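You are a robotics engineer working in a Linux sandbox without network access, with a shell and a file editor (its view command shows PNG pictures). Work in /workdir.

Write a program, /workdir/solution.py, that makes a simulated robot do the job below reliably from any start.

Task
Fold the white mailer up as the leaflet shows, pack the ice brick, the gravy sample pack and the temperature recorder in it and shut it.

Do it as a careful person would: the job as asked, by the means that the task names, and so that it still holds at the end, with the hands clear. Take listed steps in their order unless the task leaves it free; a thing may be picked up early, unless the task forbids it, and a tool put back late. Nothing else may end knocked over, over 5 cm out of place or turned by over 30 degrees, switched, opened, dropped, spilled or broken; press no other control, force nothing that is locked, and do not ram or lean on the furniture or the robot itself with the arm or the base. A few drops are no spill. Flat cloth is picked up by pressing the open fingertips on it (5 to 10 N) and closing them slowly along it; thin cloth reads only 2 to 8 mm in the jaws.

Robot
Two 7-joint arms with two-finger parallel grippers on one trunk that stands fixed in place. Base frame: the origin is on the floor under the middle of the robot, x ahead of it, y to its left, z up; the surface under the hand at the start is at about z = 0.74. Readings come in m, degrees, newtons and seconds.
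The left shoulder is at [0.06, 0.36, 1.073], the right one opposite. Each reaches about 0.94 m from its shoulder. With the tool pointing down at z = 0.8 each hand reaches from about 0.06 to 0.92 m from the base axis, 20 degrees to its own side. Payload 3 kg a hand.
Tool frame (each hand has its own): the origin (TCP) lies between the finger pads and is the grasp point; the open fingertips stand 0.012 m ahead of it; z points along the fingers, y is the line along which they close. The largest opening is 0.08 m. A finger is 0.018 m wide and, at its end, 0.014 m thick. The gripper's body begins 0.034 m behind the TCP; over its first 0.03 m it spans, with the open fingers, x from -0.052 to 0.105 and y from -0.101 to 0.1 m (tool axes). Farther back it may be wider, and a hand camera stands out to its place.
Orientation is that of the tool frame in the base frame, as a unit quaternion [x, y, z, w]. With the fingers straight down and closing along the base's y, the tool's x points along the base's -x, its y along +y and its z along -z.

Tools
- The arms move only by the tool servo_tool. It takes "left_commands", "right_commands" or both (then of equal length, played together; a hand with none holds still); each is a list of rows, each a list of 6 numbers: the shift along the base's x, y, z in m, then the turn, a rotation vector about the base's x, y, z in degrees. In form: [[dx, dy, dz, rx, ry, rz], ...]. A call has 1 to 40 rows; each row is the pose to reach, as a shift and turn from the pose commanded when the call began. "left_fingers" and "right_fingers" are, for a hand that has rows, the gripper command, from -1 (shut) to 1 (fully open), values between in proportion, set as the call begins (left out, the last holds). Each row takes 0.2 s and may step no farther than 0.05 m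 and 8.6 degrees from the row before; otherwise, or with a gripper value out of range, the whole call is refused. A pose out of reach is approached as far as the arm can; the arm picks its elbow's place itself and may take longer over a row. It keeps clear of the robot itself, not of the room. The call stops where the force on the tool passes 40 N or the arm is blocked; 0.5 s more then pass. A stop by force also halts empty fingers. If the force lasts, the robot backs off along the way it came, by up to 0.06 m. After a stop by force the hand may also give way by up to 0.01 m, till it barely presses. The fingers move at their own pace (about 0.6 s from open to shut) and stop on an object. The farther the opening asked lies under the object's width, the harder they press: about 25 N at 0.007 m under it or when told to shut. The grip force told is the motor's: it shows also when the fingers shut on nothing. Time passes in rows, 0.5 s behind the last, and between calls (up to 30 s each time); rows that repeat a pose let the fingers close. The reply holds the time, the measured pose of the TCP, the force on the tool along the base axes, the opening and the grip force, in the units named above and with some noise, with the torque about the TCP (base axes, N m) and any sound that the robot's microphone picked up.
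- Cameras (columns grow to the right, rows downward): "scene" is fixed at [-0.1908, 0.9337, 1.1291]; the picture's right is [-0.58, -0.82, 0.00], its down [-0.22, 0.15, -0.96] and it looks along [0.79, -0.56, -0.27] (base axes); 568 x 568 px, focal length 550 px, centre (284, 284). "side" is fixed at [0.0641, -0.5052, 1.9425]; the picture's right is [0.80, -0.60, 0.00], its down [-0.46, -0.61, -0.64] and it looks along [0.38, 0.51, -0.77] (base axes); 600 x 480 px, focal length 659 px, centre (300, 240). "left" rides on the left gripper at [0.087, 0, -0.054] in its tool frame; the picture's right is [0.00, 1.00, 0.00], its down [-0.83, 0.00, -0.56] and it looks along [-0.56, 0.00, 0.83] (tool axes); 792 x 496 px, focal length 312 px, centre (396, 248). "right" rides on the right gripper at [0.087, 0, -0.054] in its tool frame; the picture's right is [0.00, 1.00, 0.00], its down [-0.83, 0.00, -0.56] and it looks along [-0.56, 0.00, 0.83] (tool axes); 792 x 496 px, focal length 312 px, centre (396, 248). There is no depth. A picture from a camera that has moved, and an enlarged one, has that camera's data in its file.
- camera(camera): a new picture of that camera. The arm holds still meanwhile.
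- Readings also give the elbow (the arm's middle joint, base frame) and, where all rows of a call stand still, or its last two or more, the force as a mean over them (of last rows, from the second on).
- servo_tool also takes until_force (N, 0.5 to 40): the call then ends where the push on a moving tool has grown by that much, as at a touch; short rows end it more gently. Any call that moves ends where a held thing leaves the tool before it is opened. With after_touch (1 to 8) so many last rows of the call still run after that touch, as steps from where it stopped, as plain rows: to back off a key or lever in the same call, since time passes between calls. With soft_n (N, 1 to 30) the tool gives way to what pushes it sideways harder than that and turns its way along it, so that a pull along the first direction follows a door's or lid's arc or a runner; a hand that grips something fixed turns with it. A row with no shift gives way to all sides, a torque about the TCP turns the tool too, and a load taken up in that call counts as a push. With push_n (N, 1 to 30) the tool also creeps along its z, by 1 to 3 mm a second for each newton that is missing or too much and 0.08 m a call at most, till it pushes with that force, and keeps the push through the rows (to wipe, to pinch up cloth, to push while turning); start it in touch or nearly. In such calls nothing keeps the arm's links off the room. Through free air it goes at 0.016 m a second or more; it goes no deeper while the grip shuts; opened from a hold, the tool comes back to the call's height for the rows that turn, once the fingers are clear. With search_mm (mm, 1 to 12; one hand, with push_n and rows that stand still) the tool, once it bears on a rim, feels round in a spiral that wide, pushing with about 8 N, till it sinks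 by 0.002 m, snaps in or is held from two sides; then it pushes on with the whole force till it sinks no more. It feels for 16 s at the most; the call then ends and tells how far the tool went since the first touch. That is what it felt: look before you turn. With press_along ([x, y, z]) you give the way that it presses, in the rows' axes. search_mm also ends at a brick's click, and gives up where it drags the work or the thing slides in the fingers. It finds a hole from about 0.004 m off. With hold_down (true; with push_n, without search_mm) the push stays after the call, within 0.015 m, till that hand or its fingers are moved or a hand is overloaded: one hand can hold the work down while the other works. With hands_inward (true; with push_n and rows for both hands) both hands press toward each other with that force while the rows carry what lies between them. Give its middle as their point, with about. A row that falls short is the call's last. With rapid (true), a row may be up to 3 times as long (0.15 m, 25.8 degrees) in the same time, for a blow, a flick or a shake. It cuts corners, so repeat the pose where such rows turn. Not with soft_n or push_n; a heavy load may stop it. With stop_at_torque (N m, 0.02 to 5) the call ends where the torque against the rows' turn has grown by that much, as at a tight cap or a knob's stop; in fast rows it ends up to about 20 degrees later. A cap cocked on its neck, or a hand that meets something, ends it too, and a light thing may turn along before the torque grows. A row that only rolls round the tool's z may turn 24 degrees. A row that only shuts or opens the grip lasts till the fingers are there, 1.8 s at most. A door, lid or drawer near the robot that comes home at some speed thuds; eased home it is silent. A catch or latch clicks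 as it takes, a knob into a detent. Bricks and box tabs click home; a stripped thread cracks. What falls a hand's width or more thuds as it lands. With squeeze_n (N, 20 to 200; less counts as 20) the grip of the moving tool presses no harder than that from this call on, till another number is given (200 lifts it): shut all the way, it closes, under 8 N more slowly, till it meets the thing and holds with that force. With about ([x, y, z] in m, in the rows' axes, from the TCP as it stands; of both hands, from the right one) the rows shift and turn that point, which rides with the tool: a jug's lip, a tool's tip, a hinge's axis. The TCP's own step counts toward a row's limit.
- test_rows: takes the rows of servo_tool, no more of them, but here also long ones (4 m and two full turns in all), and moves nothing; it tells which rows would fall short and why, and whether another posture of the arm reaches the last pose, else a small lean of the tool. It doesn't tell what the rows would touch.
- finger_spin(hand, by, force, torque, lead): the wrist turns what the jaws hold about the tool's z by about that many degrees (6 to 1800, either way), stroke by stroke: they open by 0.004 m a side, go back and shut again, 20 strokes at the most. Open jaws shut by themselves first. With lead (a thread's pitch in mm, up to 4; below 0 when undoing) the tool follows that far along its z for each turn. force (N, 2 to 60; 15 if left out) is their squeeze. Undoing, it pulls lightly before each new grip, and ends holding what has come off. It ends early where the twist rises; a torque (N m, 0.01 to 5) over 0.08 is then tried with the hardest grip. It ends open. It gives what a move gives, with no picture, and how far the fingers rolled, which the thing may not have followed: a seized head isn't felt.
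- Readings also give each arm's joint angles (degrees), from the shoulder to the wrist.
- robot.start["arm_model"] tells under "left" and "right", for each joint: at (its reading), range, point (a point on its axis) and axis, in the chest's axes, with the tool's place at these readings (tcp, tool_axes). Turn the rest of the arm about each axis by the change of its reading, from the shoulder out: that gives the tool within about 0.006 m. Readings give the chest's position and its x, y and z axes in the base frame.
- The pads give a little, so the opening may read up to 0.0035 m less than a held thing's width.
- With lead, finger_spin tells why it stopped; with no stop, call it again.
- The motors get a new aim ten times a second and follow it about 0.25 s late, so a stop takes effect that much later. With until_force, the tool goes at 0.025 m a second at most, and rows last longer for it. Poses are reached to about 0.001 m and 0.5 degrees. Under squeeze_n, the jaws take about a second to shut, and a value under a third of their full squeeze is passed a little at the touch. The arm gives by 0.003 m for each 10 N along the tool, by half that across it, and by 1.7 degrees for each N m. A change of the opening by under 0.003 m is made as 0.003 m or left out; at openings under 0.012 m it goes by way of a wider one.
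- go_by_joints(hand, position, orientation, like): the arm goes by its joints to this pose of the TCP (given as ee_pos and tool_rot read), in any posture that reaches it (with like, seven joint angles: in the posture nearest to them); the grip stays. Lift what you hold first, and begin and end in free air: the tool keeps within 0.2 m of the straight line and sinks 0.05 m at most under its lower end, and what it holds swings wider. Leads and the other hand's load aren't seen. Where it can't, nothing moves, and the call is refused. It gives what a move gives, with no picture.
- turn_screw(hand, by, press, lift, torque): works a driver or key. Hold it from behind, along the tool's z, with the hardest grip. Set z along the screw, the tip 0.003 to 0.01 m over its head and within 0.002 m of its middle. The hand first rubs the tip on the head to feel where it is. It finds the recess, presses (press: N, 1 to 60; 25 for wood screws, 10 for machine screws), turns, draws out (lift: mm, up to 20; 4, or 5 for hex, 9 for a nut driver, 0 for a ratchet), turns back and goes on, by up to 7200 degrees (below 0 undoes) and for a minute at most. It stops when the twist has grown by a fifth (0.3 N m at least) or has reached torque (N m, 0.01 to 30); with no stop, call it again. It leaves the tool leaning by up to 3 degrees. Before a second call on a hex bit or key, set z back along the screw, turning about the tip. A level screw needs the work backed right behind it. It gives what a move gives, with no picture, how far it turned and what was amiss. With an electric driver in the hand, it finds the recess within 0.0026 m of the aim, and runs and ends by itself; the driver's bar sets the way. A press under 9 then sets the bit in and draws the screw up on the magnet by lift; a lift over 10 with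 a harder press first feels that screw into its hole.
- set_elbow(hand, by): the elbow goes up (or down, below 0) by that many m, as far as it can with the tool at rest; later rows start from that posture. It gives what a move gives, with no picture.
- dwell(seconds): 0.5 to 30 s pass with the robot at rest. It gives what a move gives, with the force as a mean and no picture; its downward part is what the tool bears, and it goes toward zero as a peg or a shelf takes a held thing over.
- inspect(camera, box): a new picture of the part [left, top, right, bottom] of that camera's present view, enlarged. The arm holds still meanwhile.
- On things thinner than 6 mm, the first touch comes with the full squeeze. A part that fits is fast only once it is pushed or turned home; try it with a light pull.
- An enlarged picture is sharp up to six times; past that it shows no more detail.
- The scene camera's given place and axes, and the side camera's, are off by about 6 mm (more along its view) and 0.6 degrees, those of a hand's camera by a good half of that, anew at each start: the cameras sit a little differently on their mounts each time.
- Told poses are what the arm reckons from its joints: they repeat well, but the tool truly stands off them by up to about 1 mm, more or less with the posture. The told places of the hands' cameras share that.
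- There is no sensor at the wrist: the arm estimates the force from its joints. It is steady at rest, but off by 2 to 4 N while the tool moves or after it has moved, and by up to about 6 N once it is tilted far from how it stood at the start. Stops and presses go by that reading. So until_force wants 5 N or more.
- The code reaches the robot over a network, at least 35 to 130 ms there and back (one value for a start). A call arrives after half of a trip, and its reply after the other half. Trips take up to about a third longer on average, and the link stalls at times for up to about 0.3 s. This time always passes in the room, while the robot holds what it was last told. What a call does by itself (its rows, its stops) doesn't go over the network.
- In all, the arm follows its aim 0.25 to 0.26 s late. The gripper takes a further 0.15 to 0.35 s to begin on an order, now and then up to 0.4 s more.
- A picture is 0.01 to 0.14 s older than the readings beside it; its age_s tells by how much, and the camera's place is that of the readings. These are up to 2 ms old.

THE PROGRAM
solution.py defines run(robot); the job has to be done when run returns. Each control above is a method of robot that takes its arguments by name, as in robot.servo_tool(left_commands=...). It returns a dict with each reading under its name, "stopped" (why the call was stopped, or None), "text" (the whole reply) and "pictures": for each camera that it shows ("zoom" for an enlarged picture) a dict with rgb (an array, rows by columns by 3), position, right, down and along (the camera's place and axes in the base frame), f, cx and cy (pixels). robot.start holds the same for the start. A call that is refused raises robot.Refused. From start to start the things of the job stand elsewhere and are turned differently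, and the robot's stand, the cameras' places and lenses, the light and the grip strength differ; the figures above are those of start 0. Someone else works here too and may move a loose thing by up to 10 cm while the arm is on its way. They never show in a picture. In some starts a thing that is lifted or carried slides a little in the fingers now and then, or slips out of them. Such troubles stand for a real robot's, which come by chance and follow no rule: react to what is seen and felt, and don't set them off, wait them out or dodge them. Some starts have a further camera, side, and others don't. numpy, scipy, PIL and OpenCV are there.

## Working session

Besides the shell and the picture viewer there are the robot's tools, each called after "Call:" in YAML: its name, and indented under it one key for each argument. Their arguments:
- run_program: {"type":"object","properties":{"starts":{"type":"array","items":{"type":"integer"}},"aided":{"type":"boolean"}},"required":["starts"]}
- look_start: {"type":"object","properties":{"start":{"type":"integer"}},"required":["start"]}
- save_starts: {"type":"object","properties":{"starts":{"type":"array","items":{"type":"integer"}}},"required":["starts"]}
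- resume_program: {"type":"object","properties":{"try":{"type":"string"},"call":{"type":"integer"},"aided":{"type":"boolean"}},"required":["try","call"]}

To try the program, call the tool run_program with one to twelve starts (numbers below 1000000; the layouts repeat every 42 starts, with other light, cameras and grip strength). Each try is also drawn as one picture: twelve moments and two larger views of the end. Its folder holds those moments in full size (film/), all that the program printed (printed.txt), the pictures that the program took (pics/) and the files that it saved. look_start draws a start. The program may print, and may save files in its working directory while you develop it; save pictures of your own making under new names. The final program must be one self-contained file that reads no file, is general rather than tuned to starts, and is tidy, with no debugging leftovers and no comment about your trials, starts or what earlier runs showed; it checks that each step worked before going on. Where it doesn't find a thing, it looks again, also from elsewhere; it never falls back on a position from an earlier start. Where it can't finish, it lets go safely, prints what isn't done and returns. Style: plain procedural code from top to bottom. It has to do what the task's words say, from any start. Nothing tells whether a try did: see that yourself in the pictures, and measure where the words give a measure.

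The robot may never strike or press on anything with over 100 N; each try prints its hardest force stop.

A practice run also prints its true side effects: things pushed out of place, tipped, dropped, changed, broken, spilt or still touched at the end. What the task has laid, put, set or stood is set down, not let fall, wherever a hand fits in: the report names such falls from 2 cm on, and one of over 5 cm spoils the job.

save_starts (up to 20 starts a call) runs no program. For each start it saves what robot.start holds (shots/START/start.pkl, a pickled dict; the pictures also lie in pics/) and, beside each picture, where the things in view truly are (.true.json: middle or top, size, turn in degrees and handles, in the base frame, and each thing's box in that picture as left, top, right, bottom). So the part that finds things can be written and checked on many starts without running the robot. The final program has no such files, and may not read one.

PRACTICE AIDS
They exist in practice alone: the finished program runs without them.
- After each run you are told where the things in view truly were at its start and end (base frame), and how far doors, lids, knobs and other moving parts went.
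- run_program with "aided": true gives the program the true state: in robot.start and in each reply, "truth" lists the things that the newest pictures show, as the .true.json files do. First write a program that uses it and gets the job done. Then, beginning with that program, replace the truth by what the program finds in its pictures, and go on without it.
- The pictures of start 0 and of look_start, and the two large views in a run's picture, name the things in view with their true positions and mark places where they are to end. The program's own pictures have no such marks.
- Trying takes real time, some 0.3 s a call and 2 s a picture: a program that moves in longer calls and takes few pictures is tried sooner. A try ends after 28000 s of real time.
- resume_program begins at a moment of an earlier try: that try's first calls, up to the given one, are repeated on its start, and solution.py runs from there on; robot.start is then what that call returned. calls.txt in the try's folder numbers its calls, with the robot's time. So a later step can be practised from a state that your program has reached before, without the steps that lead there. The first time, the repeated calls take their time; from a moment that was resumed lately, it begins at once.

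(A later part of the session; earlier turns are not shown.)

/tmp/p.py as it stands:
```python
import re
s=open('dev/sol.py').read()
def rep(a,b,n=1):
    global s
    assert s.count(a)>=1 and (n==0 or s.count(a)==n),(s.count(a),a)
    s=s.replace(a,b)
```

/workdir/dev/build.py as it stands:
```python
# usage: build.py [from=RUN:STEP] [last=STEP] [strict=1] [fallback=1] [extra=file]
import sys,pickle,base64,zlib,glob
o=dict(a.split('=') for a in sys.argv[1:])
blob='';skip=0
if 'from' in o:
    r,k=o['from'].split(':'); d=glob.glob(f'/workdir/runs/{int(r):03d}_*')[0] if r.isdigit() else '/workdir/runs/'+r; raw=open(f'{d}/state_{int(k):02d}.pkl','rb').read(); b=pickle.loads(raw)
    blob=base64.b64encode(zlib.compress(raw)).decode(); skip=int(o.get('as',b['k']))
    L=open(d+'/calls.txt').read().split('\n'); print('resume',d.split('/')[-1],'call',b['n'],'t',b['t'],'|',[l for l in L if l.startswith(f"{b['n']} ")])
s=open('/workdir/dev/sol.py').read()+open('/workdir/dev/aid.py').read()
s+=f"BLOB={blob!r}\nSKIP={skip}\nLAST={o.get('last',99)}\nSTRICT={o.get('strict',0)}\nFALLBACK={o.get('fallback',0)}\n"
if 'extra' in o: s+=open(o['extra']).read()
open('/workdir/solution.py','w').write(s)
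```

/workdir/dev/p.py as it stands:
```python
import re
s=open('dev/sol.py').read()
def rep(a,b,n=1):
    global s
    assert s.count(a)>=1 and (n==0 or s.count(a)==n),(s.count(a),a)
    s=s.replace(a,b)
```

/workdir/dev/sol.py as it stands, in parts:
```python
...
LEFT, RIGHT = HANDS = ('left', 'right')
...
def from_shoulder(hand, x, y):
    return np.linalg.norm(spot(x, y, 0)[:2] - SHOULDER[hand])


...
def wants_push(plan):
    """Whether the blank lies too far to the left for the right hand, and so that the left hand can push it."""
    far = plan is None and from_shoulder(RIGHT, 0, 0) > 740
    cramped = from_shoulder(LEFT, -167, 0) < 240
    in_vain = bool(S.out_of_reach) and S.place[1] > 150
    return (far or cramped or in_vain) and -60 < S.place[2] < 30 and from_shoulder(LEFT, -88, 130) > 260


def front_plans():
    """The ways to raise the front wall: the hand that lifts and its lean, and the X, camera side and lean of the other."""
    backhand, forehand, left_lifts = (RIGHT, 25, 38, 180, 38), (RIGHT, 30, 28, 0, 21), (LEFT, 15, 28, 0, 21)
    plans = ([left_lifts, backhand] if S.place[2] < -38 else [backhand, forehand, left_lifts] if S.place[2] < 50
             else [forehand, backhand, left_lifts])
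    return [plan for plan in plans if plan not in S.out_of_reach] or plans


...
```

```bash
cd /workdir && cat runs/093_start39/printed.txt; echo; cat runs/093_start32/printed.txt; sed -n 700,872p dev/sol.py
```

```text
Setback: the ice brick is not in the fingers
Setback: stopped in row 3 (right hand): the force on the tool passed its limit at 40 N (the readings are from after the stop); the commanded pose is now the measured one
Setback: the left hand cannot get there
Setback: stopped in row 9 (right hand): the held thing left the tool; the commanded pose is now the measured one
Setback: stopped in row 10 (right hand): the held thing left the tool; the commanded pose is now the measured one
Setback: the fingers met something over the temperature recorder
Setback: the fingers met something over the temperature recorder
Setback: stopped in row 3 (right hand): the held thing left the tool; the commanded pose is now the measured one
The mailer is folded, packed and shut.

Setback: the right hand cannot get there
The mailer is folded, packed and shut.
        edges = [edge_errors(view, S.place, S.folds, m) for view, m in zip(views, matches)]
        return np.concatenate(edges + [x[3:] / np.tile([3, 3, 3, 0.35, 0.35, 0.35], 2)])

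    values = V(*S.place, *S.mount[LEFT], *S.mount[RIGHT])
    for reach in (10, 5, 2.5, 2.5):
        matches = [match_edges(view, S.place, S.folds, reach) for view in views]
        values = least_squares(errors, values, args=(matches,), loss='cauchy', f_scale=reach / 4, max_nfev=12).x
        errors(values, matches)
    return min(agreement(view, S.place, S.folds) for view in views) > 0.8


# ---------------------------------------------------------------- finding the items and the table

def item_colours(view, name):
    """The pixels of an item's telling colour, and all pixels that may belong to it."""
    red, green, blue = np.moveaxis(np.log((cv2.GaussianBlur(view.rgb, (0, 0), 0.8) + 8) / (S.brown[view.hand] + 8)), -1, 0)
    if name == ICE:
        telling = (blue - red > 1.1) & (blue - green > 0.5)
        whole = (blue - red > 0.62) & (blue - green > 0.28)
    elif name == GRAVY:
        telling = (green - red > 0.65) & (blue - green < 0.4)
        whole = (blue - red > 0.25) & ~((blue - red > 0.8) & (blue - green > 0.5))
    else:
        telling = (red - blue > 0.4) & (red - green > 0.12)
        whole = (red - blue > 0.24) & (red - green > 0.07)
    return telling & ~view.hidden, whole & ~view.hidden


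def fit_outline(view, pixels, size):
    """Fits a block that lies on the table to a patch. Returns its [x, y, yaw] and the misfit in mm."""
    hull = cv2.convexHull(pixels.astype(np.float32))[:, 0]
    middle, sides, angle = cv2.minAreaRect(on_level(view, hull, size[2] / 2).astype(np.float32))
    directions = np.array([unit(a) for a in range(0, 360, 10)]).T
    corners = np.array([(x, y, z) for x in (-0.5, 0.5) for y in (-0.5, 0.5) for z in (0, 1)]) * (size - [2, 2, 0])

    def errors(x):
        block = np.c_[x[:2] + turned(corners[:, :2], x[2]), TABLE + corners[:, 2]]
        return (project(view, block) @ directions).max(0) - (hull @ directions).max(0)

    fit = least_squares(errors, V(*middle, angle + 90 * (sides[0] < sides[1])))
    distance = np.linalg.norm(V(*fit.x[:2], TABLE) - view.position)
    return fit.x, np.sqrt(np.mean(fit.fun ** 2)) * distance / view.focal


def fit_item(view, name):
    """Where an item lies on the table in a picture, or None."""
    telling, whole = item_colours(view, name)
    rows, columns = np.nonzero(whole)
    pixels = np.c_[columns, rows].astype(float)
    if name == GRAVY:
        for shift in ((0, 0), (3, 3), (-3, 3), (3, -3), (-3, -3)):
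            pixels = pixels[first_hits(view, pixels + shift, S.place, S.folds)[0] < 0]
        whole = np.zeros_like(whole)
        whole[pixels[:, 1].astype(int), pixels[:, 0].astype(int)] = True
    whole = cv2.morphologyEx(cv2.morphologyEx(whole.astype(np.uint8), cv2.MORPH_CLOSE, np.ones((3, 3))),
                             cv2.MORPH_OPEN, np.ones((3, 3)))
    labels = cv2.connectedComponents(whole)[1]
    best, least = None, 5.0
    for label in 1 + np.flatnonzero(np.bincount(labels.ravel())[1:] > 150):
        told = telling[labels == label].sum() >= 8
        if told or name == GRAVY:       # label down, the gravy pack is plain white and known by its shape alone
            item, misfit = fit_outline(view, np.argwhere(labels == label)[:, ::-1], SIZE[name])
            misfit += 0 if told else 2.5
            if misfit < least and 200 < item[0] < 1000 and abs(item[1]) < 550:
                best, least = item, misfit
    return best


def find_item(name, first=None):
    """Looks for an item from a first pose, then from higher up, then over the whole table."""
    S.items.pop(name, None)
    for q in ([] if first is None else [first, raised(first, 300)]) + OVERVIEWS:
        go(RIGHT, [raised(S.pose[RIGHT], q[2] - TABLE), raised(q, S.pose[RIGHT][2] - TABLE), q], 80, rest=1)
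        item = fit_item(take_picture(RIGHT), name)
        if item is not None:
            S.items[name] = item
            return q is first
    raise Setback(f'the {name} is not to be found')


def measure_table(view):
    """Finds the table's front and right edges and the near corner of the leaflet's stand."""
    xs, ys = np.arange(200, 900, 4), np.arange(-560, 560, 4)
    pixels = project(view, table_grid(xs, ys))
    white = sample(view.white, pixels)
    brown = np.abs(white) < 0.11
    S.table_corner = V(xs[np.argmax(brown[:, (ys > -270) & (ys < -60)].mean(1) > 0.6)],
                       ys[np.argmax(brown[(xs > 420) & (xs < 700)].mean(0) > 0.6)])
    card = first_hits(view, pixels.reshape(-1, 2), S.place, S.folds)[0].reshape(white.shape) >= 0
    foreign = (white > 0.15) & ~cv2.dilate(card.astype(np.uint8), np.ones((7, 7))).astype(bool) & (xs[:, None] > 560) & (ys > 150)
    rows, columns = np.nonzero(cv2.morphologyEx(foreign.astype(np.uint8), cv2.MORPH_OPEN, np.ones((4, 4))))
    S.leaflet = V(xs[rows.min()], ys[columns.min()]) - 8 if len(rows) else V(xs[-1], ys[-1])


def survey():
    """Finds the blank, the items, the table's edges and the leaflet, and calibrates the cameras on the blank."""
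    for overview in OVERVIEWS:
        move({LEFT: [HOME[LEFT]], RIGHT: [overview]}, {LEFT: 80, RIGHT: 80}, rest=1)
        views = [take_picture(RIGHT)]
        if fit_mailer(views[0], 210, 180):
            break
    else:
        raise Setback('the mailer is not to be found')
    S.place[2] = wrap(S.place[2])
    measure_table(views[0])
    for hand in (LEFT, RIGHT):
        near = V(max(S.place[0] - 110, 400), S.place[1] + 50 if hand == LEFT else min(S.place[1] - 50, 150), TABLE + 300, 0, 0, 0)
        for q in (near, above(hand)):
            visit(hand, q)
            views.append(take_picture(hand))
        go_home(LEFT)
    if not calibrate(views):
        raise Setback('the pictures of the blank disagree')
    S.items = {name: item for name in SIZE if (item := fit_item(views[0], name)) is not None}
    return True


# ---------------------------------------------------------------- handling the items

def item_corners(name, item):
    return item[:2] + turned([(x, y) for x in (-0.5, 0.5) for y in (-0.5, 0.5)] * SIZE[name][:2], item[2])


def grasp_pose(name):
    """The fingers astride an item's upper half; near the end of the arm's reach the wrist leans to the shoulder."""
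    yaw = wrap(2 * S.items[name][2], 60) / 2
    x, y = S.items[name][:2] - OFF_CENTRE * unit(yaw)
    inward = SHOULDER[RIGHT] - (x, y)
    lean = np.clip((np.linalg.norm(inward) - 770) / 4, 0, 25) * V(-inward[1], inward[0]) / np.linalg.norm(inward)
    q = V(x, y, TABLE + SIZE[name][2] - 9 + 0.35 * np.linalg.norm(lean), yaw, *lean)
    q[:3] -= rotation(q).apply([0, 0, TIP])
    return q


def check_held(name):
    if abs(opening(RIGHT) - SIZE[name][1]) > 5:
        S.job[RIGHT] = None
        raise Setback(f'the {name} is not in the fingers')


def pick(name):
    """Takes an item across its width and lifts it just over the others."""
    if name not in S.items:
        find_item(name)
    for _ in range(4):
        hover = grasp_pose(name) + V(0, 0, 75, 0, 0, 0)
        if find_item(name, hover) and np.linalg.norm(grasp_pose(name)[:2] - hover[:2]) < 20:
            break
    q = grasp_pose(name)
    go(RIGHT, q + V(0, 0, 22, 0, 0, 0), step=20)
    if not go(RIGHT, q, step=4, until_force=12):
        raise Setback(f'the fingers met something over the {name}')
    jaws(RIGHT, SIZE[name][1] - 8)
    S.job[RIGHT] = name
    del S.items[name]
    check_held(name)
    go(RIGHT, q + V(0, 0, 28, 0, 0, 0), step=12)
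    check_held(name)


def set_down():
    """Lowers the held item onto the table beside the mailer, and lets go of it."""
    name, q = S.job[RIGHT], S.pose[RIGHT]
    check_held(name)
    if q[2] > TABLE + 60 or (S.locked and (np.abs(in_mailer(q)) < 130).all()):
        q = pose(RIGHT, -20, -240, 112, 180)
        go(RIGHT, [raised(S.pose[RIGHT], 112), q, q + offset(0, 0, -65)], step=20)
    go(RIGHT, V(*q[:2], TABLE + SIZE[name][2] - 9 + TIP, *q[3:]), step=4, until_force=7)
    check_held(name)
    jaws(RIGHT, min(SIZE[name][1] + 12, 80))
    S.job[RIGHT], S.items[name] = None, V(*(q[:2] + OFF_CENTRE * unit(q[3])), q[3])
    go(RIGHT, S.pose[RIGHT] + V(0, 0, 70, 0, 0, 0), step=20)
```

```bash
cd /workdir && cat > /tmp/e2.py <<'EOF'
exec(open('/workdir/dev/p.py').read())
rep('''    far = plan is None and from_shoulder(RIGHT, 0, 0) > 740
''','''    far = plan != front_plans()[0] and from_shoulder(RIGHT, 0, 0) > 740
''')
open('/workdir/dev/sol.py','w').write(s)
EOF
python3 /tmp/e2.py; for d in runs/08[0-9]_* runs/09[0-2]_*; do [ -f $d/log.txt ] && n=$(grep -c 'feasible.*SHORT' $d/log.txt) && [ $n -gt 0 ] && echo "$(basename $d) L$(( ${d##*start} % 42 )) $n $(grep -m1 '^V' $d/log.txt | grep -o 'at\[[^]]*\]')"; done; python3 dev/build.py last=2
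```

```text
084_start19 L19 2 at[529.9 245.7 -23.2]
085_start53 L11 3 at[539.1 239.8 -6.6]
085_start61 L19 2 at[526.4 245.9 -23. ]
088_start20 L20 2 at[523.7 238.3 -34.9]
088_start23 L23 3 at[547.3 299.5 -12.9]
088_start24 L24 12 at[534.8 295.8 -30.4]
088_start28 L28 2 at[496.3 211.9 -36.1]
090_start24 L24 6 at[542.3 300.5 -30.3]
092_start65 L23 6 at[538.1 306.4 -12.6]
092_start66 L24 6 at[543.1 303.6 -30.6]
```

Call:
run_program:
  starts: [19,23,24,35,39,32]

```text
start 19: the program ran to its end; ended at 196 s after 94 calls; force stops 0; side effects: none; picture: runs/096_start19/film.png
truly, at the start (base frame, m): white mailer middle [0.529, 0.244, 0.741], turned -113.0 degrees; ice brick middle [0.462, -0.179, 0.748], turned -150.0 degrees; white mailer inside top [0.533, 0.243, 0.743], turned -113.0 degrees; gravy sample pack middle [0.595, -0.152, 0.748], turned -38.0 degrees; temperature recorder middle [0.778, -0.071, 0.748], turned -161.0 degrees; white mailer right lid wing middle [0.656, 0.068, 0.741], turned to 0.0 degrees (shut 90.0, open 0.0); white mailer back wall middle [0.615, 0.208, 0.741], turned to -0.0 degrees (shut 90.0, open 0.0); white mailer left back ear middle [0.661, 0.32, 0.741], turned to 0.0 degrees (shut 90.0, open 0.0); white mailer right back ear middle [0.566, 0.097, 0.741], turned to 0.0 degrees (shut 90.0, open 0.0); white mailer left outer wall middle [0.581, 0.367, 0.741], turned to -0.0 degrees (shut 90.0, open 0.0); white mailer lid middle [0.7, 0.172, 0.741], turned to -0.0 degrees (shut 90.0, open 0.0); white mailer right inner wall middle [0.448, 0.053, 0.741], turned to 0.0 degrees (shut 90.0, open 0.0); white mailer left wall top middle [0.596, 0.402, 0.741], turned to 0.0 degrees (shut 90.0, open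 0.0); white mailer left lid wing middle [0.744, 0.275, 0.741], turned to 0.0 degrees (shut 90.0, open 0.0); white mailer front wall middle [0.443, 0.281, 0.741], turned to 0.0 degrees (shut 90.0, open 0.0); white mailer left front ear middle [0.492, 0.392, 0.741], turned to -0.0 degrees (shut 90.0, open 0.0)
truly, at the end (base frame, m): white mailer middle [0.532, 0.189, 0.742], turned -106.0 degrees; ice brick middle [0.455, -0.251, 0.748], turned 180.0 degrees; white mailer inside top [0.536, 0.187, 0.743], turned -106.0 degrees; gravy sample pack middle [0.607, -0.25, 0.748], turned 0.0 degrees; temperature recorder middle [0.758, -0.251, 0.748], turned 180.0 degrees; white mailer left front ear middle [0.495, 0.326, 0.771], turned to 0.0 degrees (shut 90.0, open 0.0); white mailer right front ear middle [0.426, 0.093, 0.771], turned to 0.0 degrees (shut 90.0, open 0.0); white mailer right wall top middle [0.484, 0.025, 0.742], turned to -0.0 degrees (shut 90.0, open 0.0); white mailer right inner wall middle [0.473, -0.011, 0.742], turned to -0.0 degrees (shut 90.0, open 0.0); white mailer right outer wall middle [0.494, 0.061, 0.742], turned to 0.0 degrees (shut 90.0, open 0.0); white mailer right back ear middle [0.586, 0.046, 0.742], turned to 0.0 degrees (shut 90.0, open 0.0); white mailer left inner wall middle [0.591, 0.388, 0.742], turned to -0.0 degrees (shut 90.0, open 0.0); white mailer left wall top middle [0.581, 0.352, 0.742], turned to 0.0 degrees (shut 90.0, open 0.0); white mailer front wall middle [0.46, 0.21, 0.772], turned to 62.5 degrees (shut 90.0, open 0.0); white mailer left outer wall middle [0.57, 0.316, 0.742], turned to 0.0 degrees (shut 90.0, open 0.0); white mailer right lid wing middle [0.678, 0.028, 0.742], turned to 0.0 degrees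 (shut 90.0, open 0.0)
truly, parts that move: white mailer right lid wing turns from 90 (shut) to 0 (open) degrees: 0 at the start, 0 to 0 on the way, 0 at the end; white mailer back wall turns from 90 (shut) to 0 (open) degrees: -0 at the start, -0 to -0 on the way, 0 at the end; white mailer left back ear turns from 90 (shut) to 0 (open) degrees: 0 at the start, 0 to 0 on the way, 0 at the end; white mailer right back ear turns from 90 (shut) to 0 (open) degrees: 0 at the start, 0 to 0 on the way, 0 at the end; white mailer left outer wall turns from 90 (shut) to 0 (open) degrees: -0 at the start, -0 to -0 on the way, 0 at the end; white mailer lid turns from 90 (shut) to 0 (open) degrees: -0 at the start, -0 to -0 on the way, -0 at the end; white mailer right inner wall turns from 90 (shut) to 0 (open) degrees: 0 at the start, 0 to 0 on the way, -0 at the end; white mailer left wall top turns from 90 (shut) to 0 (open) degrees: 0 at the start, 0 to 0 on the way, 0 at the end

start 23: the program ran to its end; ended at 229 s after 106 calls; force stops 0; side effects: none; picture: runs/096_start23/film.png
truly, at the start (base frame, m): white mailer middle [0.544, 0.305, 0.741], turned -103.0 degrees; ice brick middle [0.507, -0.107, 0.748], turned -28.0 degrees; white mailer inside top [0.548, 0.304, 0.743], turned -103.0 degrees; gravy sample pack middle [0.654, -0.045, 0.748], turned 4.0 degrees; temperature recorder middle [0.662, 0.064, 0.748], turned -71.0 degrees; white mailer left front ear middle [0.481, 0.443, 0.741], turned to -0.0 degrees (shut 90.0, open 0.0); white mailer left outer wall middle [0.573, 0.434, 0.741], turned to -0.0 degrees (shut 90.0, open 0.0); white mailer left wall top middle [0.582, 0.471, 0.741], turned to 0.0 degrees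 (shut 90.0, open 0.0); white mailer left inner wall middle [0.59, 0.508, 0.741], turned to 0.0 degrees (shut 90.0, open 0.0); white mailer front wall middle [0.453, 0.325, 0.741], turned to 0.0 degrees (shut 90.0, open 0.0); white mailer left back ear middle [0.661, 0.403, 0.741], turned to 0.0 degrees (shut 90.0, open 0.0); white mailer back wall middle [0.635, 0.284, 0.741], turned to -0.0 degrees (shut 90.0, open 0.0); white mailer right front ear middle [0.427, 0.207, 0.741], turned to -0.0 degrees (shut 90.0, open 0.0); white mailer left lid wing middle [0.75, 0.374, 0.741], turned to 0.0 degrees (shut 90.0, open 0.0); white mailer right outer wall middle [0.515, 0.175, 0.741], turned to -0.0 degrees (shut 90.0, open 0.0); white mailer lid middle [0.725, 0.264, 0.741], turned to -0.0 degrees (shut 90.0, open 0.0)
truly, at the end (base frame, m): white mailer middle [0.569, 0.203, 0.741], turned -86.0 degrees; ice brick middle [0.465, -0.25, 0.748], turned 0.0 degrees; white mailer inside top [0.573, 0.203, 0.743], turned -86.0 degrees; gravy sample pack middle [0.613, -0.25, 0.748], turned 0.0 degrees; temperature recorder middle [0.765, -0.25, 0.748], turned 180.0 degrees; white mailer right front ear middle [0.503, 0.077, 0.771], turned to 0.0 degrees (shut 90.0, open 0.0); white mailer left front ear middle [0.487, 0.319, 0.771], turned to 0.0 degrees (shut 90.0, open 0.0); white mailer right wall top middle [0.581, 0.032, 0.742], turned to -0.0 degrees (shut 90.0, open 0.0); white mailer right inner wall middle [0.583, -0.005, 0.742], turned to -0.0 degrees (shut 90.0, open 0.0); white mailer right outer wall middle [0.578, 0.07, 0.742], turned to 0.0 degrees (shut 90.0, open 0.0); white mailer left inner wall middle [0.556, 0.41, 0.742], turned to -0.0 degrees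 (shut 90.0, open 0.0); white mailer left wall top middle [0.558, 0.373, 0.742], turned to -0.0 degrees (shut 90.0, open 0.0); white mailer right back ear middle [0.669, 0.088, 0.742], turned to 0.0 degrees (shut 90.0, open 0.0); white mailer left outer wall middle [0.561, 0.335, 0.742], turned to 0.0 degrees (shut 90.0, open 0.0); white mailer front wall middle [0.495, 0.198, 0.772], turned to 62.4 degrees (shut 90.0, open 0.0); white mailer right lid wing middle [0.762, 0.102, 0.742], turned to 0.0 degrees (shut 90.0, open 0.0)
truly, parts that move: white mailer left front ear turns from 90 (shut) to 0 (open) degrees: -0 at the start, -0 to -0 on the way, 0 at the end; white mailer left outer wall turns from 90 (shut) to 0 (open) degrees: -0 at the start, -0 to -0 on the way, 0 at the end; white mailer left wall top turns from 90 (shut) to 0 (open) degrees: 0 at the start, 0 to 0 on the way, -0 at the end; white mailer left inner wall turns from 90 (shut) to 0 (open) degrees: 0 at the start, 0 to 0 on the way, -0 at the end; white mailer front wall turns from 90 (shut) to 0 (open) degrees: 0 at the start, 0 to 108.5 on the way, 62.4 at the end; white mailer left back ear turns from 90 (shut) to 0 (open) degrees: 0 at the start, 0 to 0 on the way, 0 at the end; white mailer back wall turns from 90 (shut) to 0 (open) degrees: -0 at the start, -0 to -0 on the way, 0 at the end; white mailer right front ear turns from 90 (shut) to 0 (open) degrees: -0 at the start, -0 to -0 on the way, 0 at the end

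start 24: the program ran to its end; ended at 227 s after 108 calls; force stops 0; side effects: none; picture: runs/096_start24/film.png
truly, at the start (base frame, m): white mailer middle [0.543, 0.3, 0.741], turned -120.0 degrees; ice brick middle [0.456, -0.079, 0.748], turned -102.0 degrees; white mailer inside top [0.546, 0.298, 0.743], turned -120.0 degrees; gravy sample pack middle [0.592, -0.045, 0.748], turned 60.0 degrees; temperature recorder middle [0.735, -0.112, 0.748], turned -5.0 degrees; white mailer front wall middle [0.463, 0.348, 0.741], turned to 0.0 degrees (shut 90.0, open 0.0); white mailer left front ear middle [0.525, 0.452, 0.741], turned to -0.0 degrees (shut 90.0, open 0.0); white mailer right front ear middle [0.402, 0.242, 0.741], turned to -0.0 degrees (shut 90.0, open 0.0); white mailer left outer wall middle [0.61, 0.415, 0.741], turned to -0.0 degrees (shut 90.0, open 0.0); white mailer right outer wall middle [0.476, 0.186, 0.741], turned to -0.0 degrees (shut 90.0, open 0.0); white mailer back wall middle [0.624, 0.253, 0.741], turned to -0.0 degrees (shut 90.0, open 0.0); white mailer left wall top middle [0.629, 0.448, 0.741], turned to 0.0 degrees (shut 90.0, open 0.0); white mailer right wall top middle [0.457, 0.153, 0.741], turned to 0.0 degrees (shut 90.0, open 0.0); white mailer left back ear middle [0.684, 0.359, 0.741], turned to 0.0 degrees (shut 90.0, open 0.0); white mailer left inner wall middle [0.648, 0.48, 0.741], turned to 0.0 degrees (shut 90.0, open 0.0); white mailer right back ear middle [0.561, 0.149, 0.741], turned to 0.0 degrees (shut 90.0, open 0.0)
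truly, at the end (base frame, m): white mailer middle [0.544, 0.181, 0.741], turned -109.0 degrees; ice brick middle [0.603, -0.25, 0.748], turned -180.0 degrees; white mailer inside top [0.548, 0.18, 0.743], turned -109.0 degrees; gravy sample pack middle [0.755, -0.25, 0.748], turned -1.0 degrees; temperature recorder middle [0.455, -0.25, 0.748], turned 0.0 degrees; white mailer right front ear middle [0.434, 0.09, 0.771], turned to 0.0 degrees (shut 90.0, open 0.0); white mailer left front ear middle [0.513, 0.32, 0.771], turned to -0.0 degrees (shut 90.0, open 0.0); white mailer right wall top middle [0.488, 0.019, 0.742], turned to -0.0 degrees (shut 90.0, open 0.0); white mailer right inner wall middle [0.476, -0.016, 0.742], turned to -0.0 degrees (shut 90.0, open 0.0); white mailer right outer wall middle [0.501, 0.055, 0.742], turned to 0.0 degrees (shut 90.0, open 0.0); white mailer right back ear middle [0.592, 0.036, 0.742], turned to 0.0 degrees (shut 90.0, open 0.0); white mailer front wall middle [0.473, 0.205, 0.772], turned to 62.3 degrees (shut 90.0, open 0.0); white mailer left inner wall middle [0.612, 0.378, 0.742], turned to -0.0 degrees (shut 90.0, open 0.0); white mailer left wall top middle [0.6, 0.342, 0.742], turned to 0.0 degrees (shut 90.0, open 0.0); white mailer left outer wall middle [0.587, 0.307, 0.742], turned to 0.0 degrees (shut 90.0, open 0.0); white mailer right lid wing middle [0.683, 0.014, 0.742], turned to 0.0 degrees (shut 90.0, open 0.0)
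truly, parts that move: white mailer front wall turns from 90 (shut) to 0 (open) degrees: 0 at the start, 0 to 108.4 on the way, 62.3 at the end; white mailer left front ear turns from 90 (shut) to 0 (open) degrees: -0 at the start, -0 to -0 on the way, -0 at the end; white mailer right front ear turns from 90 (shut) to 0 (open) degrees: -0 at the start, -0 to -0 on the way, 0 at the end; white mailer left outer wall turns from 90 (shut) to 0 (open) degrees: -0 at the start, -0 to -0 on the way, 0 at the end; white mailer right outer wall turns from 90 (shut) to 0 (open) degrees: -0 at the start, -0 to -0 on the way, 0 at the end; white mailer back wall turns from 90 (shut) to 0 (open) degrees: -0 at the start, -0 to -0 on the way, 0 at the end; white mailer left wall top turns from 90 (shut) to 0 (open) degrees: 0 at the start, 0 to 0 on the way, 0 at the end; white mailer right wall top turns from 90 (shut) to 0 (open) degrees: 0 at the start, 0 to 0 on the way, -0 at the end

start 35: the program ran to its end; ended at 232 s after 112 calls; force stops 0; side effects: none; picture: runs/096_start35/film.png
truly, at the start (base frame, m): white mailer middle [0.555, 0.256, 0.741], turned -121.0 degrees; ice brick middle [0.413, -0.253, 0.748], turned -57.0 degrees; white mailer inside top [0.559, 0.254, 0.743], turned -121.0 degrees; gravy sample pack middle [0.442, -0.025, 0.748], turned -171.0 degrees; temperature recorder middle [0.552, -0.072, 0.748], turned 96.0 degrees; white mailer front wall middle [0.475, 0.304, 0.741], turned to 0.0 degrees (shut 90.0, open 0.0); white mailer right front ear middle [0.414, 0.199, 0.741], turned to -0.0 degrees (shut 90.0, open 0.0); white mailer left front ear middle [0.538, 0.408, 0.741], turned to -0.0 degrees (shut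 90.0, open 0.0); white mailer right outer wall middle [0.487, 0.142, 0.741], turned to -0.0 degrees (shut 90.0, open 0.0); white mailer right wall top middle [0.468, 0.11, 0.741], turned to 0.0 degrees (shut 90.0, open 0.0); white mailer left outer wall middle [0.623, 0.371, 0.741], turned to -0.0 degrees (shut 90.0, open 0.0); white mailer back wall middle [0.636, 0.209, 0.741], turned to -0.0 degrees (shut 90.0, open 0.0); white mailer right inner wall middle [0.449, 0.078, 0.741], turned to 0.0 degrees (shut 90.0, open 0.0); white mailer right lid wing middle [0.657, 0.065, 0.741], turned to 0.0 degrees (shut 90.0, open 0.0); white mailer right back ear middle [0.573, 0.105, 0.741], turned to 0.0 degrees (shut 90.0, open 0.0); white mailer left wall top middle [0.643, 0.403, 0.741], turned to 0.0 degrees (shut 90.0, open 0.0)
truly, at the end (base frame, m): white mailer middle [0.554, 0.137, 0.741], turned -110.0 degrees; ice brick middle [0.39, -0.25, 0.748], turned 0.0 degrees; white mailer inside top [0.558, 0.136, 0.743], turned -110.0 degrees; gravy sample pack middle [0.688, -0.25, 0.748], turned -179.0 degrees; temperature recorder middle [0.538, -0.249, 0.748], turned 0.0 degrees; white mailer right front ear middle [0.443, 0.048, 0.771], turned to 0.0 degrees (shut 90.0, open 0.0); white mailer right wall top middle [0.497, -0.024, 0.742], turned to -0.0 degrees (shut 90.0, open 0.0); white mailer right inner wall middle [0.484, -0.059, 0.742], turned to -0.0 degrees (shut 90.0, open 0.0); white mailer right outer wall middle [0.509, 0.012, 0.742], turned to 0.0 degrees (shut 90.0, open 0.0); white mailer left front ear middle [0.525, 0.277, 0.771], turned to 0.0 degrees (shut 90.0, open 0.0); white mailer right back ear middle [0.6, -0.008, 0.742], turned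 to 0.0 degrees (shut 90.0, open 0.0); white mailer front wall middle [0.484, 0.163, 0.772], turned to 62.3 degrees (shut 90.0, open 0.0); white mailer left inner wall middle [0.625, 0.333, 0.742], turned to -0.0 degrees (shut 90.0, open 0.0); white mailer right lid wing middle [0.691, -0.032, 0.742], turned to 0.0 degrees (shut 90.0, open 0.0); white mailer left wall top middle [0.612, 0.298, 0.742], turned to 0.0 degrees (shut 90.0, open 0.0); white mailer back wall middle [0.642, 0.106, 0.742], turned to 0.0 degrees (shut 90.0, open 0.0)
truly, parts that move: white mailer front wall turns from 90 (shut) to 0 (open) degrees: 0 at the start, 0 to 108.4 on the way, 62.3 at the end; white mailer right front ear turns from 90 (shut) to 0 (open) degrees: -0 at the start, -0 to -0 on the way, 0 at the end; white mailer left front ear turns from 90 (shut) to 0 (open) degrees: -0 at the start, -0 to -0 on the way, 0 at the end; white mailer right outer wall turns from 90 (shut) to 0 (open) degrees: -0 at the start, -0 to -0 on the way, 0 at the end; white mailer right wall top turns from 90 (shut) to 0 (open) degrees: 0 at the start, 0 to 0 on the way, -0 at the end; white mailer left outer wall turns from 90 (shut) to 0 (open) degrees: -0 at the start, -0 to -0 on the way, 0 at the end; white mailer back wall turns from 90 (shut) to 0 (open) degrees: -0 at the start, -0 to -0 on the way, 0 at the end; white mailer right inner wall turns from 90 (shut) to 0 (open) degrees: 0 at the start, 0 to 0 on the way, -0 at the end

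start 39: the program ran to its end; ended at 180 s after 85 calls; force stops 0; side effects: none; picture: runs/096_start39/film.png
truly, at the start (base frame, m): white mailer middle [0.516, 0.233, 0.741], turned -108.0 degrees; ice brick middle [0.507, -0.088, 0.748], turned -108.0 degrees; white mailer inside top [0.519, 0.232, 0.743], turned -108.0 degrees; gravy sample pack middle [0.474, -0.211, 0.748], turned 1.0 degrees; temperature recorder middle [0.689, -0.345, 0.748], turned -162.0 degrees; white mailer front wall middle [0.427, 0.262, 0.741], turned to 0.0 degrees (shut 90.0, open 0.0); white mailer right outer wall middle [0.474, 0.107, 0.741], turned to -0.0 degrees (shut 90.0, open 0.0); white mailer right front ear middle [0.39, 0.147, 0.741], turned to -0.0 degrees (shut 90.0, open 0.0); white mailer back wall middle [0.605, 0.204, 0.741], turned to -0.0 degrees (shut 90.0, open 0.0); white mailer right wall top middle [0.462, 0.071, 0.741], turned to 0.0 degrees (shut 90.0, open 0.0); white mailer left outer wall middle [0.558, 0.359, 0.741], turned to -0.0 degrees (shut 90.0, open 0.0); white mailer left front ear middle [0.466, 0.377, 0.741], turned to -0.0 degrees (shut 90.0, open 0.0); white mailer right back ear middle [0.565, 0.089, 0.741], turned to 0.0 degrees (shut 90.0, open 0.0); white mailer right inner wall middle [0.45, 0.036, 0.741], turned to 0.0 degrees (shut 90.0, open 0.0); white mailer left back ear middle [0.641, 0.319, 0.741], turned to 0.0 degrees (shut 90.0, open 0.0); white mailer left wall top middle [0.569, 0.395, 0.741], turned to 0.0 degrees (shut 90.0, open 0.0)
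truly, at the end (base frame, m): white mailer middle [0.521, 0.179, 0.741], turned -101.0 degrees; ice brick middle [0.792, -0.25, 0.748], turned 180.0 degrees; white mailer inside top [0.524, 0.179, 0.743], turned -101.0 degrees; gravy sample pack middle [0.455, -0.25, 0.748], turned 0.0 degrees; temperature recorder middle [0.689, -0.345, 0.748], turned -162.0 degrees; white mailer right front ear middle [0.425, 0.075, 0.771], turned to -0.0 degrees (shut 90.0, open 0.0); white mailer left front ear middle [0.471, 0.313, 0.771], turned to 0.0 degrees (shut 90.0, open 0.0); white mailer right wall top middle [0.488, 0.012, 0.742], turned to -0.0 degrees (shut 90.0, open 0.0); white mailer right inner wall middle [0.481, -0.025, 0.742], turned to -0.0 degrees (shut 90.0, open 0.0); white mailer right outer wall middle [0.495, 0.049, 0.742], turned to 0.0 degrees (shut 90.0, open 0.0); white mailer right back ear middle [0.588, 0.043, 0.742], turned to 0.0 degrees (shut 90.0, open 0.0); white mailer left inner wall middle [0.56, 0.384, 0.742], turned to -0.0 degrees (shut 90.0, open 0.0); white mailer left wall top middle [0.553, 0.347, 0.742], turned to -0.0 degrees (shut 90.0, open 0.0); white mailer left outer wall middle [0.546, 0.31, 0.742], turned to 0.0 degrees (shut 90.0, open 0.0); white mailer front wall middle [0.447, 0.194, 0.772], turned to 62.9 degrees (shut 90.0, open 0.0); white mailer right lid wing middle [0.681, 0.033, 0.742], turned to 0.0 degrees (shut 90.0, open 0.0)
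truly, parts that move: white mailer front wall turns from 90 (shut) to 0 (open) degrees: 0 at the start, 0 to 109.4 on the way, 62.9 at the end; white mailer right outer wall turns from 90 (shut) to 0 (open) degrees: -0 at the start, -0 to -0 on the way, 0 at the end; white mailer right front ear turns from 90 (shut) to 0 (open) degrees: -0 at the start, -0 to -0 on the way, -0 at the end; white mailer back wall turns from 90 (shut) to 0 (open) degrees: -0 at the start, -0 to -0 on the way, 0 at the end; white mailer right wall top turns from 90 (shut) to 0 (open) degrees: 0 at the start, 0 to 0 on the way, -0 at the end; white mailer left outer wall turns from 90 (shut) to 0 (open) degrees: -0 at the start, -0 to -0 on the way, 0 at the end; white mailer left front ear turns from 90 (shut) to 0 (open) degrees: -0 at the start, -0 to -0 on the way, 0 at the end; white mailer right back ear turns from 90 (shut) to 0 (open) degrees: 0 at the start, 0 to 0 on the way, 0 at the end

start 32: the program ran to its end; ended at 162 s after 79 calls; force stops 0; side effects: none; picture: runs/096_start32/film.png
truly, at the start (base frame, m): white mailer middle [0.421, 0.066, 0.741], turned -86.0 degrees; ice brick middle [0.334, -0.261, 0.748], turned -159.0 degrees; white mailer inside top [0.425, 0.067, 0.743], turned -86.0 degrees; gravy sample pack middle [0.54, -0.317, 0.748], turned -41.0 degrees; temperature recorder middle [0.573, -0.131, 0.748], turned 43.0 degrees; white mailer right inner wall middle [0.434, -0.141, 0.741], turned to 0.0 degrees (shut 90.0, open 0.0); white mailer right wall top middle [0.432, -0.104, 0.741], turned to 0.0 degrees (shut 90.0, open 0.0); white mailer front wall middle [0.328, 0.06, 0.741], turned to 0.0 degrees (shut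 90.0, open 0.0); white mailer back wall middle [0.514, 0.073, 0.741], turned to -0.0 degrees (shut 90.0, open 0.0); white mailer right outer wall middle [0.43, -0.066, 0.741], turned to -0.0 degrees (shut 90.0, open 0.0); white mailer right front ear middle [0.337, -0.061, 0.741], turned to -0.0 degrees (shut 90.0, open 0.0); white mailer left outer wall middle [0.412, 0.199, 0.741], turned to -0.0 degrees (shut 90.0, open 0.0); white mailer right back ear middle [0.521, -0.049, 0.741], turned to 0.0 degrees (shut 90.0, open 0.0); white mailer left front ear middle [0.321, 0.182, 0.741], turned to -0.0 degrees (shut 90.0, open 0.0); white mailer left back ear middle [0.505, 0.194, 0.741], turned to 0.0 degrees (shut 90.0, open 0.0); white mailer left wall top middle [0.41, 0.237, 0.741], turned to 0.0 degrees (shut 90.0, open 0.0)
truly, at the end (base frame, m): white mailer middle [0.421, 0.067, 0.742], turned -86.0 degrees; ice brick middle [0.385, -0.279, 0.748], turned -180.0 degrees; white mailer inside top [0.425, 0.067, 0.743], turned -86.0 degrees; gravy sample pack middle [0.54, -0.317, 0.748], turned -41.0 degrees; temperature recorder middle [0.678, -0.279, 0.748], turned 0.0 degrees; white mailer right front ear middle [0.354, -0.059, 0.771], turned to 0.0 degrees (shut 90.0, open 0.0); white mailer right wall top middle [0.432, -0.104, 0.742], turned to -0.0 degrees (shut 90.0, open 0.0); white mailer right inner wall middle [0.434, -0.141, 0.742], turned to -0.0 degrees (shut 90.0, open 0.0); white mailer right outer wall middle [0.429, -0.066, 0.742], turned to 0.0 degrees (shut 90.0, open 0.0); white mailer right back ear middle [0.52, -0.048, 0.742], turned to 0.0 degrees (shut 90.0, open 0.0); white mailer front wall middle [0.346, 0.062, 0.772], turned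 to 62.2 degrees (shut 90.0, open 0.0); white mailer left inner wall middle [0.407, 0.274, 0.742], turned to -0.0 degrees (shut 90.0, open 0.0); white mailer left wall top middle [0.41, 0.237, 0.742], turned to -0.0 degrees (shut 90.0, open 0.0); white mailer right lid wing middle [0.613, -0.034, 0.742], turned to -0.0 degrees (shut 90.0, open 0.0); white mailer back wall middle [0.514, 0.073, 0.742], turned to 0.0 degrees (shut 90.0, open 0.0); white mailer left outer wall middle [0.412, 0.199, 0.742], turned to 0.0 degrees (shut 90.0, open 0.0)
truly, parts that move: white mailer right inner wall turns from 90 (shut) to 0 (open) degrees: 0 at the start, 0 to 0 on the way, -0 at the end; white mailer right wall top turns from 90 (shut) to 0 (open) degrees: 0 at the start, 0 to 0 on the way, -0 at the end; white mailer front wall turns from 90 (shut) to 0 (open) degrees: 0 at the start, 0 to 108.1 on the way, 62.2 at the end; white mailer back wall turns from 90 (shut) to 0 (open) degrees: -0 at the start, -0 to -0 on the way, 0 at the end; white mailer right outer wall turns from 90 (shut) to 0 (open) degrees: -0 at the start, -0 to -0 on the way, 0 at the end; white mailer right front ear turns from 90 (shut) to 0 (open) degrees: -0 at the start, -0 to -0 on the way, 0 at the end; white mailer left outer wall turns from 90 (shut) to 0 (open) degrees: -0 at the start, -0 to -0 on the way, 0 at the end; white mailer right back ear turns from 90 (shut) to 0 (open) degrees: 0 at the start, 0 to 0 on the way, 0 at the end
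```

```bash
cd /workdir && cp dev/sol.py solution.py && cp dev/sol.py dev/sol_097.py && ls runs | sed 's/.*start//' | sort -nu | tr '\n' ' '
```

```text
0 1 2 3 4 5 6 7 8 9 10 11 12 13 14 15 16 17 18 19 20 21 22 23 24 25 26 27 28 29 30 31 32 33 34 35 36 37 38 39 40 41 42 43 44 45 46 47 48 49 50 51 52 53 54 56 57 58 61 64 65 66 68 73 
```

Call:
run_program:
  starts: [76,83,81,74,77,108,88,91,98,82,79,96]

```text
start 76: the program ran to its end; ended at 1331 s after 557 calls; force stops 0; side effects: none; picture: runs/097_start76/film.png
truly, at the start (base frame, m): white mailer middle [0.421, 0.292, 0.741], turned -124.0 degrees; ice brick middle [0.374, -0.104, 0.748], turned 42.0 degrees; white mailer inside top [0.424, 0.29, 0.743], turned -124.0 degrees; gravy sample pack middle [0.61, -0.158, 0.748], turned -28.0 degrees; temperature recorder middle [0.491, -0.001, 0.748], turned 82.0 degrees; white mailer right lid wing middle [0.513, 0.095, 0.741], turned to 0.0 degrees (shut 90.0, open 0.0); white mailer left outer wall middle [0.495, 0.403, 0.741], turned to -0.0 degrees (shut 90.0, open 0.0); white mailer left wall top middle [0.516, 0.434, 0.741], turned to 0.0 degrees (shut 90.0, open 0.0); white mailer left back ear middle [0.565, 0.342, 0.741], turned to 0.0 degrees (shut 90.0, open 0.0); white mailer left front ear middle [0.411, 0.444, 0.741], turned to -0.0 degrees (shut 90.0, open 0.0); white mailer right back ear middle [0.43, 0.14, 0.741], turned to 0.0 degrees (shut 90.0, open 0.0); white mailer left inner wall middle [0.536, 0.465, 0.741], turned to 0.0 degrees (shut 90.0, open 0.0); white mailer back wall middle [0.499, 0.24, 0.741], turned to -0.0 degrees (shut 90.0, open 0.0); white mailer front wall middle [0.343, 0.344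, 0.741], turned to 0.0 degrees (shut 90.0, open 0.0); white mailer right inner wall middle [0.306, 0.119, 0.741], turned to 0.0 degrees (shut 90.0, open 0.0); white mailer left lid wing middle [0.638, 0.283, 0.741], turned to 0.0 degrees (shut 90.0, open 0.0)
truly, at the end (base frame, m): white mailer middle [0.512, 0.083, 0.741], turned -91.0 degrees; ice brick middle [0.515, 0.11, 0.751], turned 1.0 degrees; white mailer inside top [0.516, 0.083, 0.743], turned -91.0 degrees; gravy sample pack middle [0.515, 0.055, 0.751], turned -1.0 degrees; temperature recorder middle [0.516, 0.084, 0.768], turned -1.0 degrees; white mailer left wall top middle [0.514, 0.178, 0.811], turned to 86.9 degrees (shut 90.0, open 0.0); white mailer left outer wall middle [0.514, 0.181, 0.776], turned to 89.6 degrees (shut 90.0, open 0.0); white mailer left front ear middle [0.481, 0.178, 0.775], turned to 89.5 degrees (shut 90.0, open 0.0); white mailer left lid wing middle [0.515, 0.17, 0.782], turned to 89.2 degrees (shut 90.0, open 0.0); white mailer left inner wall middle [0.514, 0.174, 0.777], turned to 92.5 degrees (shut 90.0, open 0.0); white mailer left back ear middle [0.546, 0.177, 0.774], turned to 89.5 degrees (shut 90.0, open 0.0); white mailer lid middle [0.513, 0.083, 0.808], turned to 91.3 degrees (shut 90.0, open 0.0); white mailer front wall middle [0.453, 0.084, 0.776], turned to 89.3 degrees (shut 90.0, open 0.0); white mailer tuck flap middle [0.456, 0.083, 0.775], turned to 88.3 degrees (shut 90.0, open 0.0); leaflet middle [0.819, 0.568, 0.873], turned -76.0 degrees; white mailer back wall middle [0.571, 0.082, 0.776], turned to 91.0 degrees (shut 90.0, open 0.0)
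truly, parts that move: white mailer right lid wing turns from 90 (shut) to 0 (open) degrees: 0 at the start, -5.8 to 157.8 on the way, 93.5 at the end; white mailer left outer wall turns from 90 (shut) to 0 (open) degrees: -0 at the start, -0.6 to 90.4 on the way, 89.6 at the end; white mailer left wall top turns from 90 (shut) to 0 (open) degrees: 0 at the start, -0.4 to 99.7 on the way, 86.9 at the end; white mailer left back ear turns from 90 (shut) to 0 (open) degrees: 0 at the start, -55.6 to 139.1 on the way, 89.5 at the end; white mailer left front ear turns from 90 (shut) to 0 (open) degrees: -0 at the start, -0 to 145.4 on the way, 89.5 at the end; white mailer right back ear turns from 90 (shut) to 0 (open) degrees: 0 at the start, -55.6 to 134.9 on the way, 89.5 at the end; white mailer left inner wall turns from 90 (shut) to 0 (open) degrees: 0 at the start, 0 to 110.1 on the way, 92.5 at the end; white mailer back wall turns from 90 (shut) to 0 (open) degrees: -0 at the start, -0 to 155.3 on the way, 91 at the end
Setback: stopped in row 7 (right hand): the held thing left the tool; the commanded pose is now the measured one
Setback: stopped in row 4 (right hand): the held thing left the tool; the commanded pose is now the measured one
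The mailer is folded, packed and shut.

start 83: the program ran to its end; ended at 1355 s after 547 calls; force stops 0; side effects: none; picture: runs/097_start83/film.png
truly, at the start (base frame, m): white mailer middle [0.39, 0.385, 0.741], turned -118.0 degrees; ice brick middle [0.313, 0.036, 0.748], turned -93.0 degrees; white mailer inside top [0.393, 0.383, 0.743], turned -118.0 degrees; gravy sample pack middle [0.531, -0.164, 0.748], turned 160.0 degrees; temperature recorder middle [0.512, 0.088, 0.748], turned 41.0 degrees; white mailer left outer wall middle [0.451, 0.503, 0.741], turned to -0.0 degrees (shut 90.0, open 0.0); white mailer front wall middle [0.307, 0.428, 0.741], turned to 0.0 degrees (shut 90.0, open 0.0); white mailer left front ear middle [0.364, 0.535, 0.741], turned to -0.0 degrees (shut 90.0, open 0.0); white mailer back wall middle [0.473, 0.341, 0.741], turned to -0.0 degrees (shut 90.0, open 0.0); white mailer left wall top middle [0.469, 0.536, 0.741], turned to 0.0 degrees (shut 90.0, open 0.0); white mailer left back ear middle [0.528, 0.45, 0.741], turned to 0.0 degrees (shut 90.0, open 0.0); white mailer left inner wall middle [0.486, 0.569, 0.741], turned to 0.0 degrees (shut 90.0, open 0.0); white mailer right lid wing middle [0.502, 0.199, 0.741], turned to 0.0 degrees (shut 90.0, open 0.0); white mailer right outer wall middle [0.328, 0.267, 0.741], turned to -0.0 degrees (shut 90.0, open 0.0); white mailer right front ear middle [0.252, 0.32, 0.741], turned to -0.0 degrees (shut 90.0, open 0.0); white mailer tuck flap middle [0.632, 0.258, 0.741], turned to -0.0 degrees (shut 90.0, open 0.0)
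truly, at the end (base frame, m): white mailer middle [0.474, 0.081, 0.741], turned -90.0 degrees; ice brick middle [0.477, 0.109, 0.751], turned -180.0 degrees; white mailer inside top [0.478, 0.081, 0.743], turned -90.0 degrees; gravy sample pack middle [0.478, 0.052, 0.751], turned -180.0 degrees; temperature recorder middle [0.478, 0.08, 0.768], turned 0.0 degrees; white mailer left wall top middle [0.474, 0.176, 0.811], turned to 89.3 degrees (shut 90.0, open 0.0); white mailer left outer wall middle [0.474, 0.179, 0.776], turned to 89.6 degrees (shut 90.0, open 0.0); white mailer left lid wing middle [0.476, 0.167, 0.782], turned to 92.5 degrees (shut 90.0, open 0.0); white mailer left front ear middle [0.441, 0.176, 0.775], turned to 89.5 degrees (shut 90.0, open 0.0); white mailer left inner wall middle [0.474, 0.172, 0.777], turned to 90.1 degrees (shut 90.0, open 0.0); white mailer left back ear middle [0.506, 0.176, 0.774], turned to 89.5 degrees (shut 90.0, open 0.0); white mailer lid middle [0.475, 0.081, 0.808], turned to 91.5 degrees (shut 90.0, open 0.0); white mailer front wall middle [0.415, 0.081, 0.776], turned to 89.4 degrees (shut 90.0, open 0.0); white mailer tuck flap middle [0.418, 0.081, 0.775], turned to 88.1 degrees (shut 90.0, open 0.0); white mailer back wall middle [0.533, 0.081, 0.776], turned to 90.8 degrees (shut 90.0, open 0.0); leaflet middle [0.793, 0.636, 0.873], turned -90.0 degrees
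truly, parts that move: white mailer left outer wall turns from 90 (shut) to 0 (open) degrees: -0 at the start, -0.7 to 90.4 on the way, 89.6 at the end; white mailer front wall turns from 90 (shut) to 0 (open) degrees: 0 at the start, 0 to 108 on the way, 89.4 at the end; white mailer left front ear turns from 90 (shut) to 0 (open) degrees: -0 at the start, -0 to 146.3 on the way, 89.5 at the end; white mailer back wall turns from 90 (shut) to 0 (open) degrees: -0 at the start, -0 to 153.9 on the way, 90.8 at the end; white mailer left wall top turns from 90 (shut) to 0 (open) degrees: 0 at the start, -0.5 to 99.6 on the way, 89.3 at the end; white mailer left back ear turns from 90 (shut) to 0 (open) degrees: 0 at the start, -51.1 to 136.2 on the way, 89.5 at the end; white mailer left inner wall turns from 90 (shut) to 0 (open) degrees: 0 at the start, 0 to 106 on the way, 90.1 at the end; white mailer right lid wing turns from 90 (shut) to 0 (open) degrees: 0 at the start, -4.3 to 157.2 on the way, 93.4 at the end
Setback: the left hand cannot get there
The mailer is folded, packed and shut.

start 81: the program ran to its end; ended at 1176 s after 469 calls; force stops 0; side effects: none; picture: runs/097_start81/film.png
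truly, at the start (base frame, m): white mailer middle [0.516, 0.233, 0.741], turned -108.0 degrees; ice brick middle [0.507, -0.088, 0.748], turned -108.0 degrees; white mailer inside top [0.519, 0.232, 0.743], turned -108.0 degrees; gravy sample pack middle [0.474, -0.211, 0.748], turned 1.0 degrees; temperature recorder middle [0.689, -0.345, 0.748], turned -162.0 degrees; white mailer back wall middle [0.605, 0.204, 0.741], turned to -0.0 degrees (shut 90.0, open 0.0); white mailer lid middle [0.692, 0.175, 0.741], turned to -0.0 degrees (shut 90.0, open 0.0); white mailer left back ear middle [0.641, 0.319, 0.741], turned to 0.0 degrees (shut 90.0, open 0.0); white mailer right back ear middle [0.565, 0.089, 0.741], turned to 0.0 degrees (shut 90.0, open 0.0); white mailer left lid wing middle [0.727, 0.282, 0.741], turned to 0.0 degrees (shut 90.0, open 0.0); white mailer right lid wing middle [0.656, 0.068, 0.741], turned to 0.0 degrees (shut 90.0, open 0.0); white mailer left outer wall middle [0.558, 0.359, 0.741], turned to -0.0 degrees (shut 90.0, open 0.0); white mailer tuck flap middle [0.776, 0.147, 0.741], turned to -0.0 degrees (shut 90.0, open 0.0); white mailer right outer wall middle [0.474, 0.107, 0.741], turned to -0.0 degrees (shut 90.0, open 0.0); white mailer left wall top middle [0.569, 0.395, 0.741], turned to 0.0 degrees (shut 90.0, open 0.0); white mailer front wall middle [0.427, 0.262, 0.741], turned to 0.0 degrees (shut 90.0, open 0.0)
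truly, at the end (base frame, m): white mailer middle [0.551, 0.082, 0.741], turned -90.0 degrees; ice brick middle [0.553, 0.111, 0.751], turned -180.0 degrees; white mailer inside top [0.555, 0.082, 0.743], turned -90.0 degrees; gravy sample pack middle [0.554, 0.054, 0.751], turned 0.0 degrees; temperature recorder middle [0.555, 0.083, 0.768], turned -180.0 degrees; white mailer left wall top middle [0.551, 0.177, 0.811], turned to 88.8 degrees (shut 90.0, open 0.0); white mailer left front ear middle [0.518, 0.177, 0.775], turned to 89.5 degrees (shut 90.0, open 0.0); white mailer left outer wall middle [0.551, 0.181, 0.776], turned to 89.6 degrees (shut 90.0, open 0.0); white mailer left inner wall middle [0.551, 0.173, 0.777], turned to 90.6 degrees (shut 90.0, open 0.0); white mailer left lid wing middle [0.552, 0.167, 0.783], turned to 94.5 degrees (shut 90.0, open 0.0); white mailer left back ear middle [0.583, 0.177, 0.774], turned to 89.5 degrees (shut 90.0, open 0.0); white mailer lid middle [0.551, 0.082, 0.808], turned to 91.3 degrees (shut 90.0, open 0.0); white mailer front wall middle [0.491, 0.082, 0.776], turned to 89.3 degrees (shut 90.0, open 0.0); white mailer tuck flap middle [0.494, 0.082, 0.775], turned to 88.3 degrees (shut 90.0, open 0.0)
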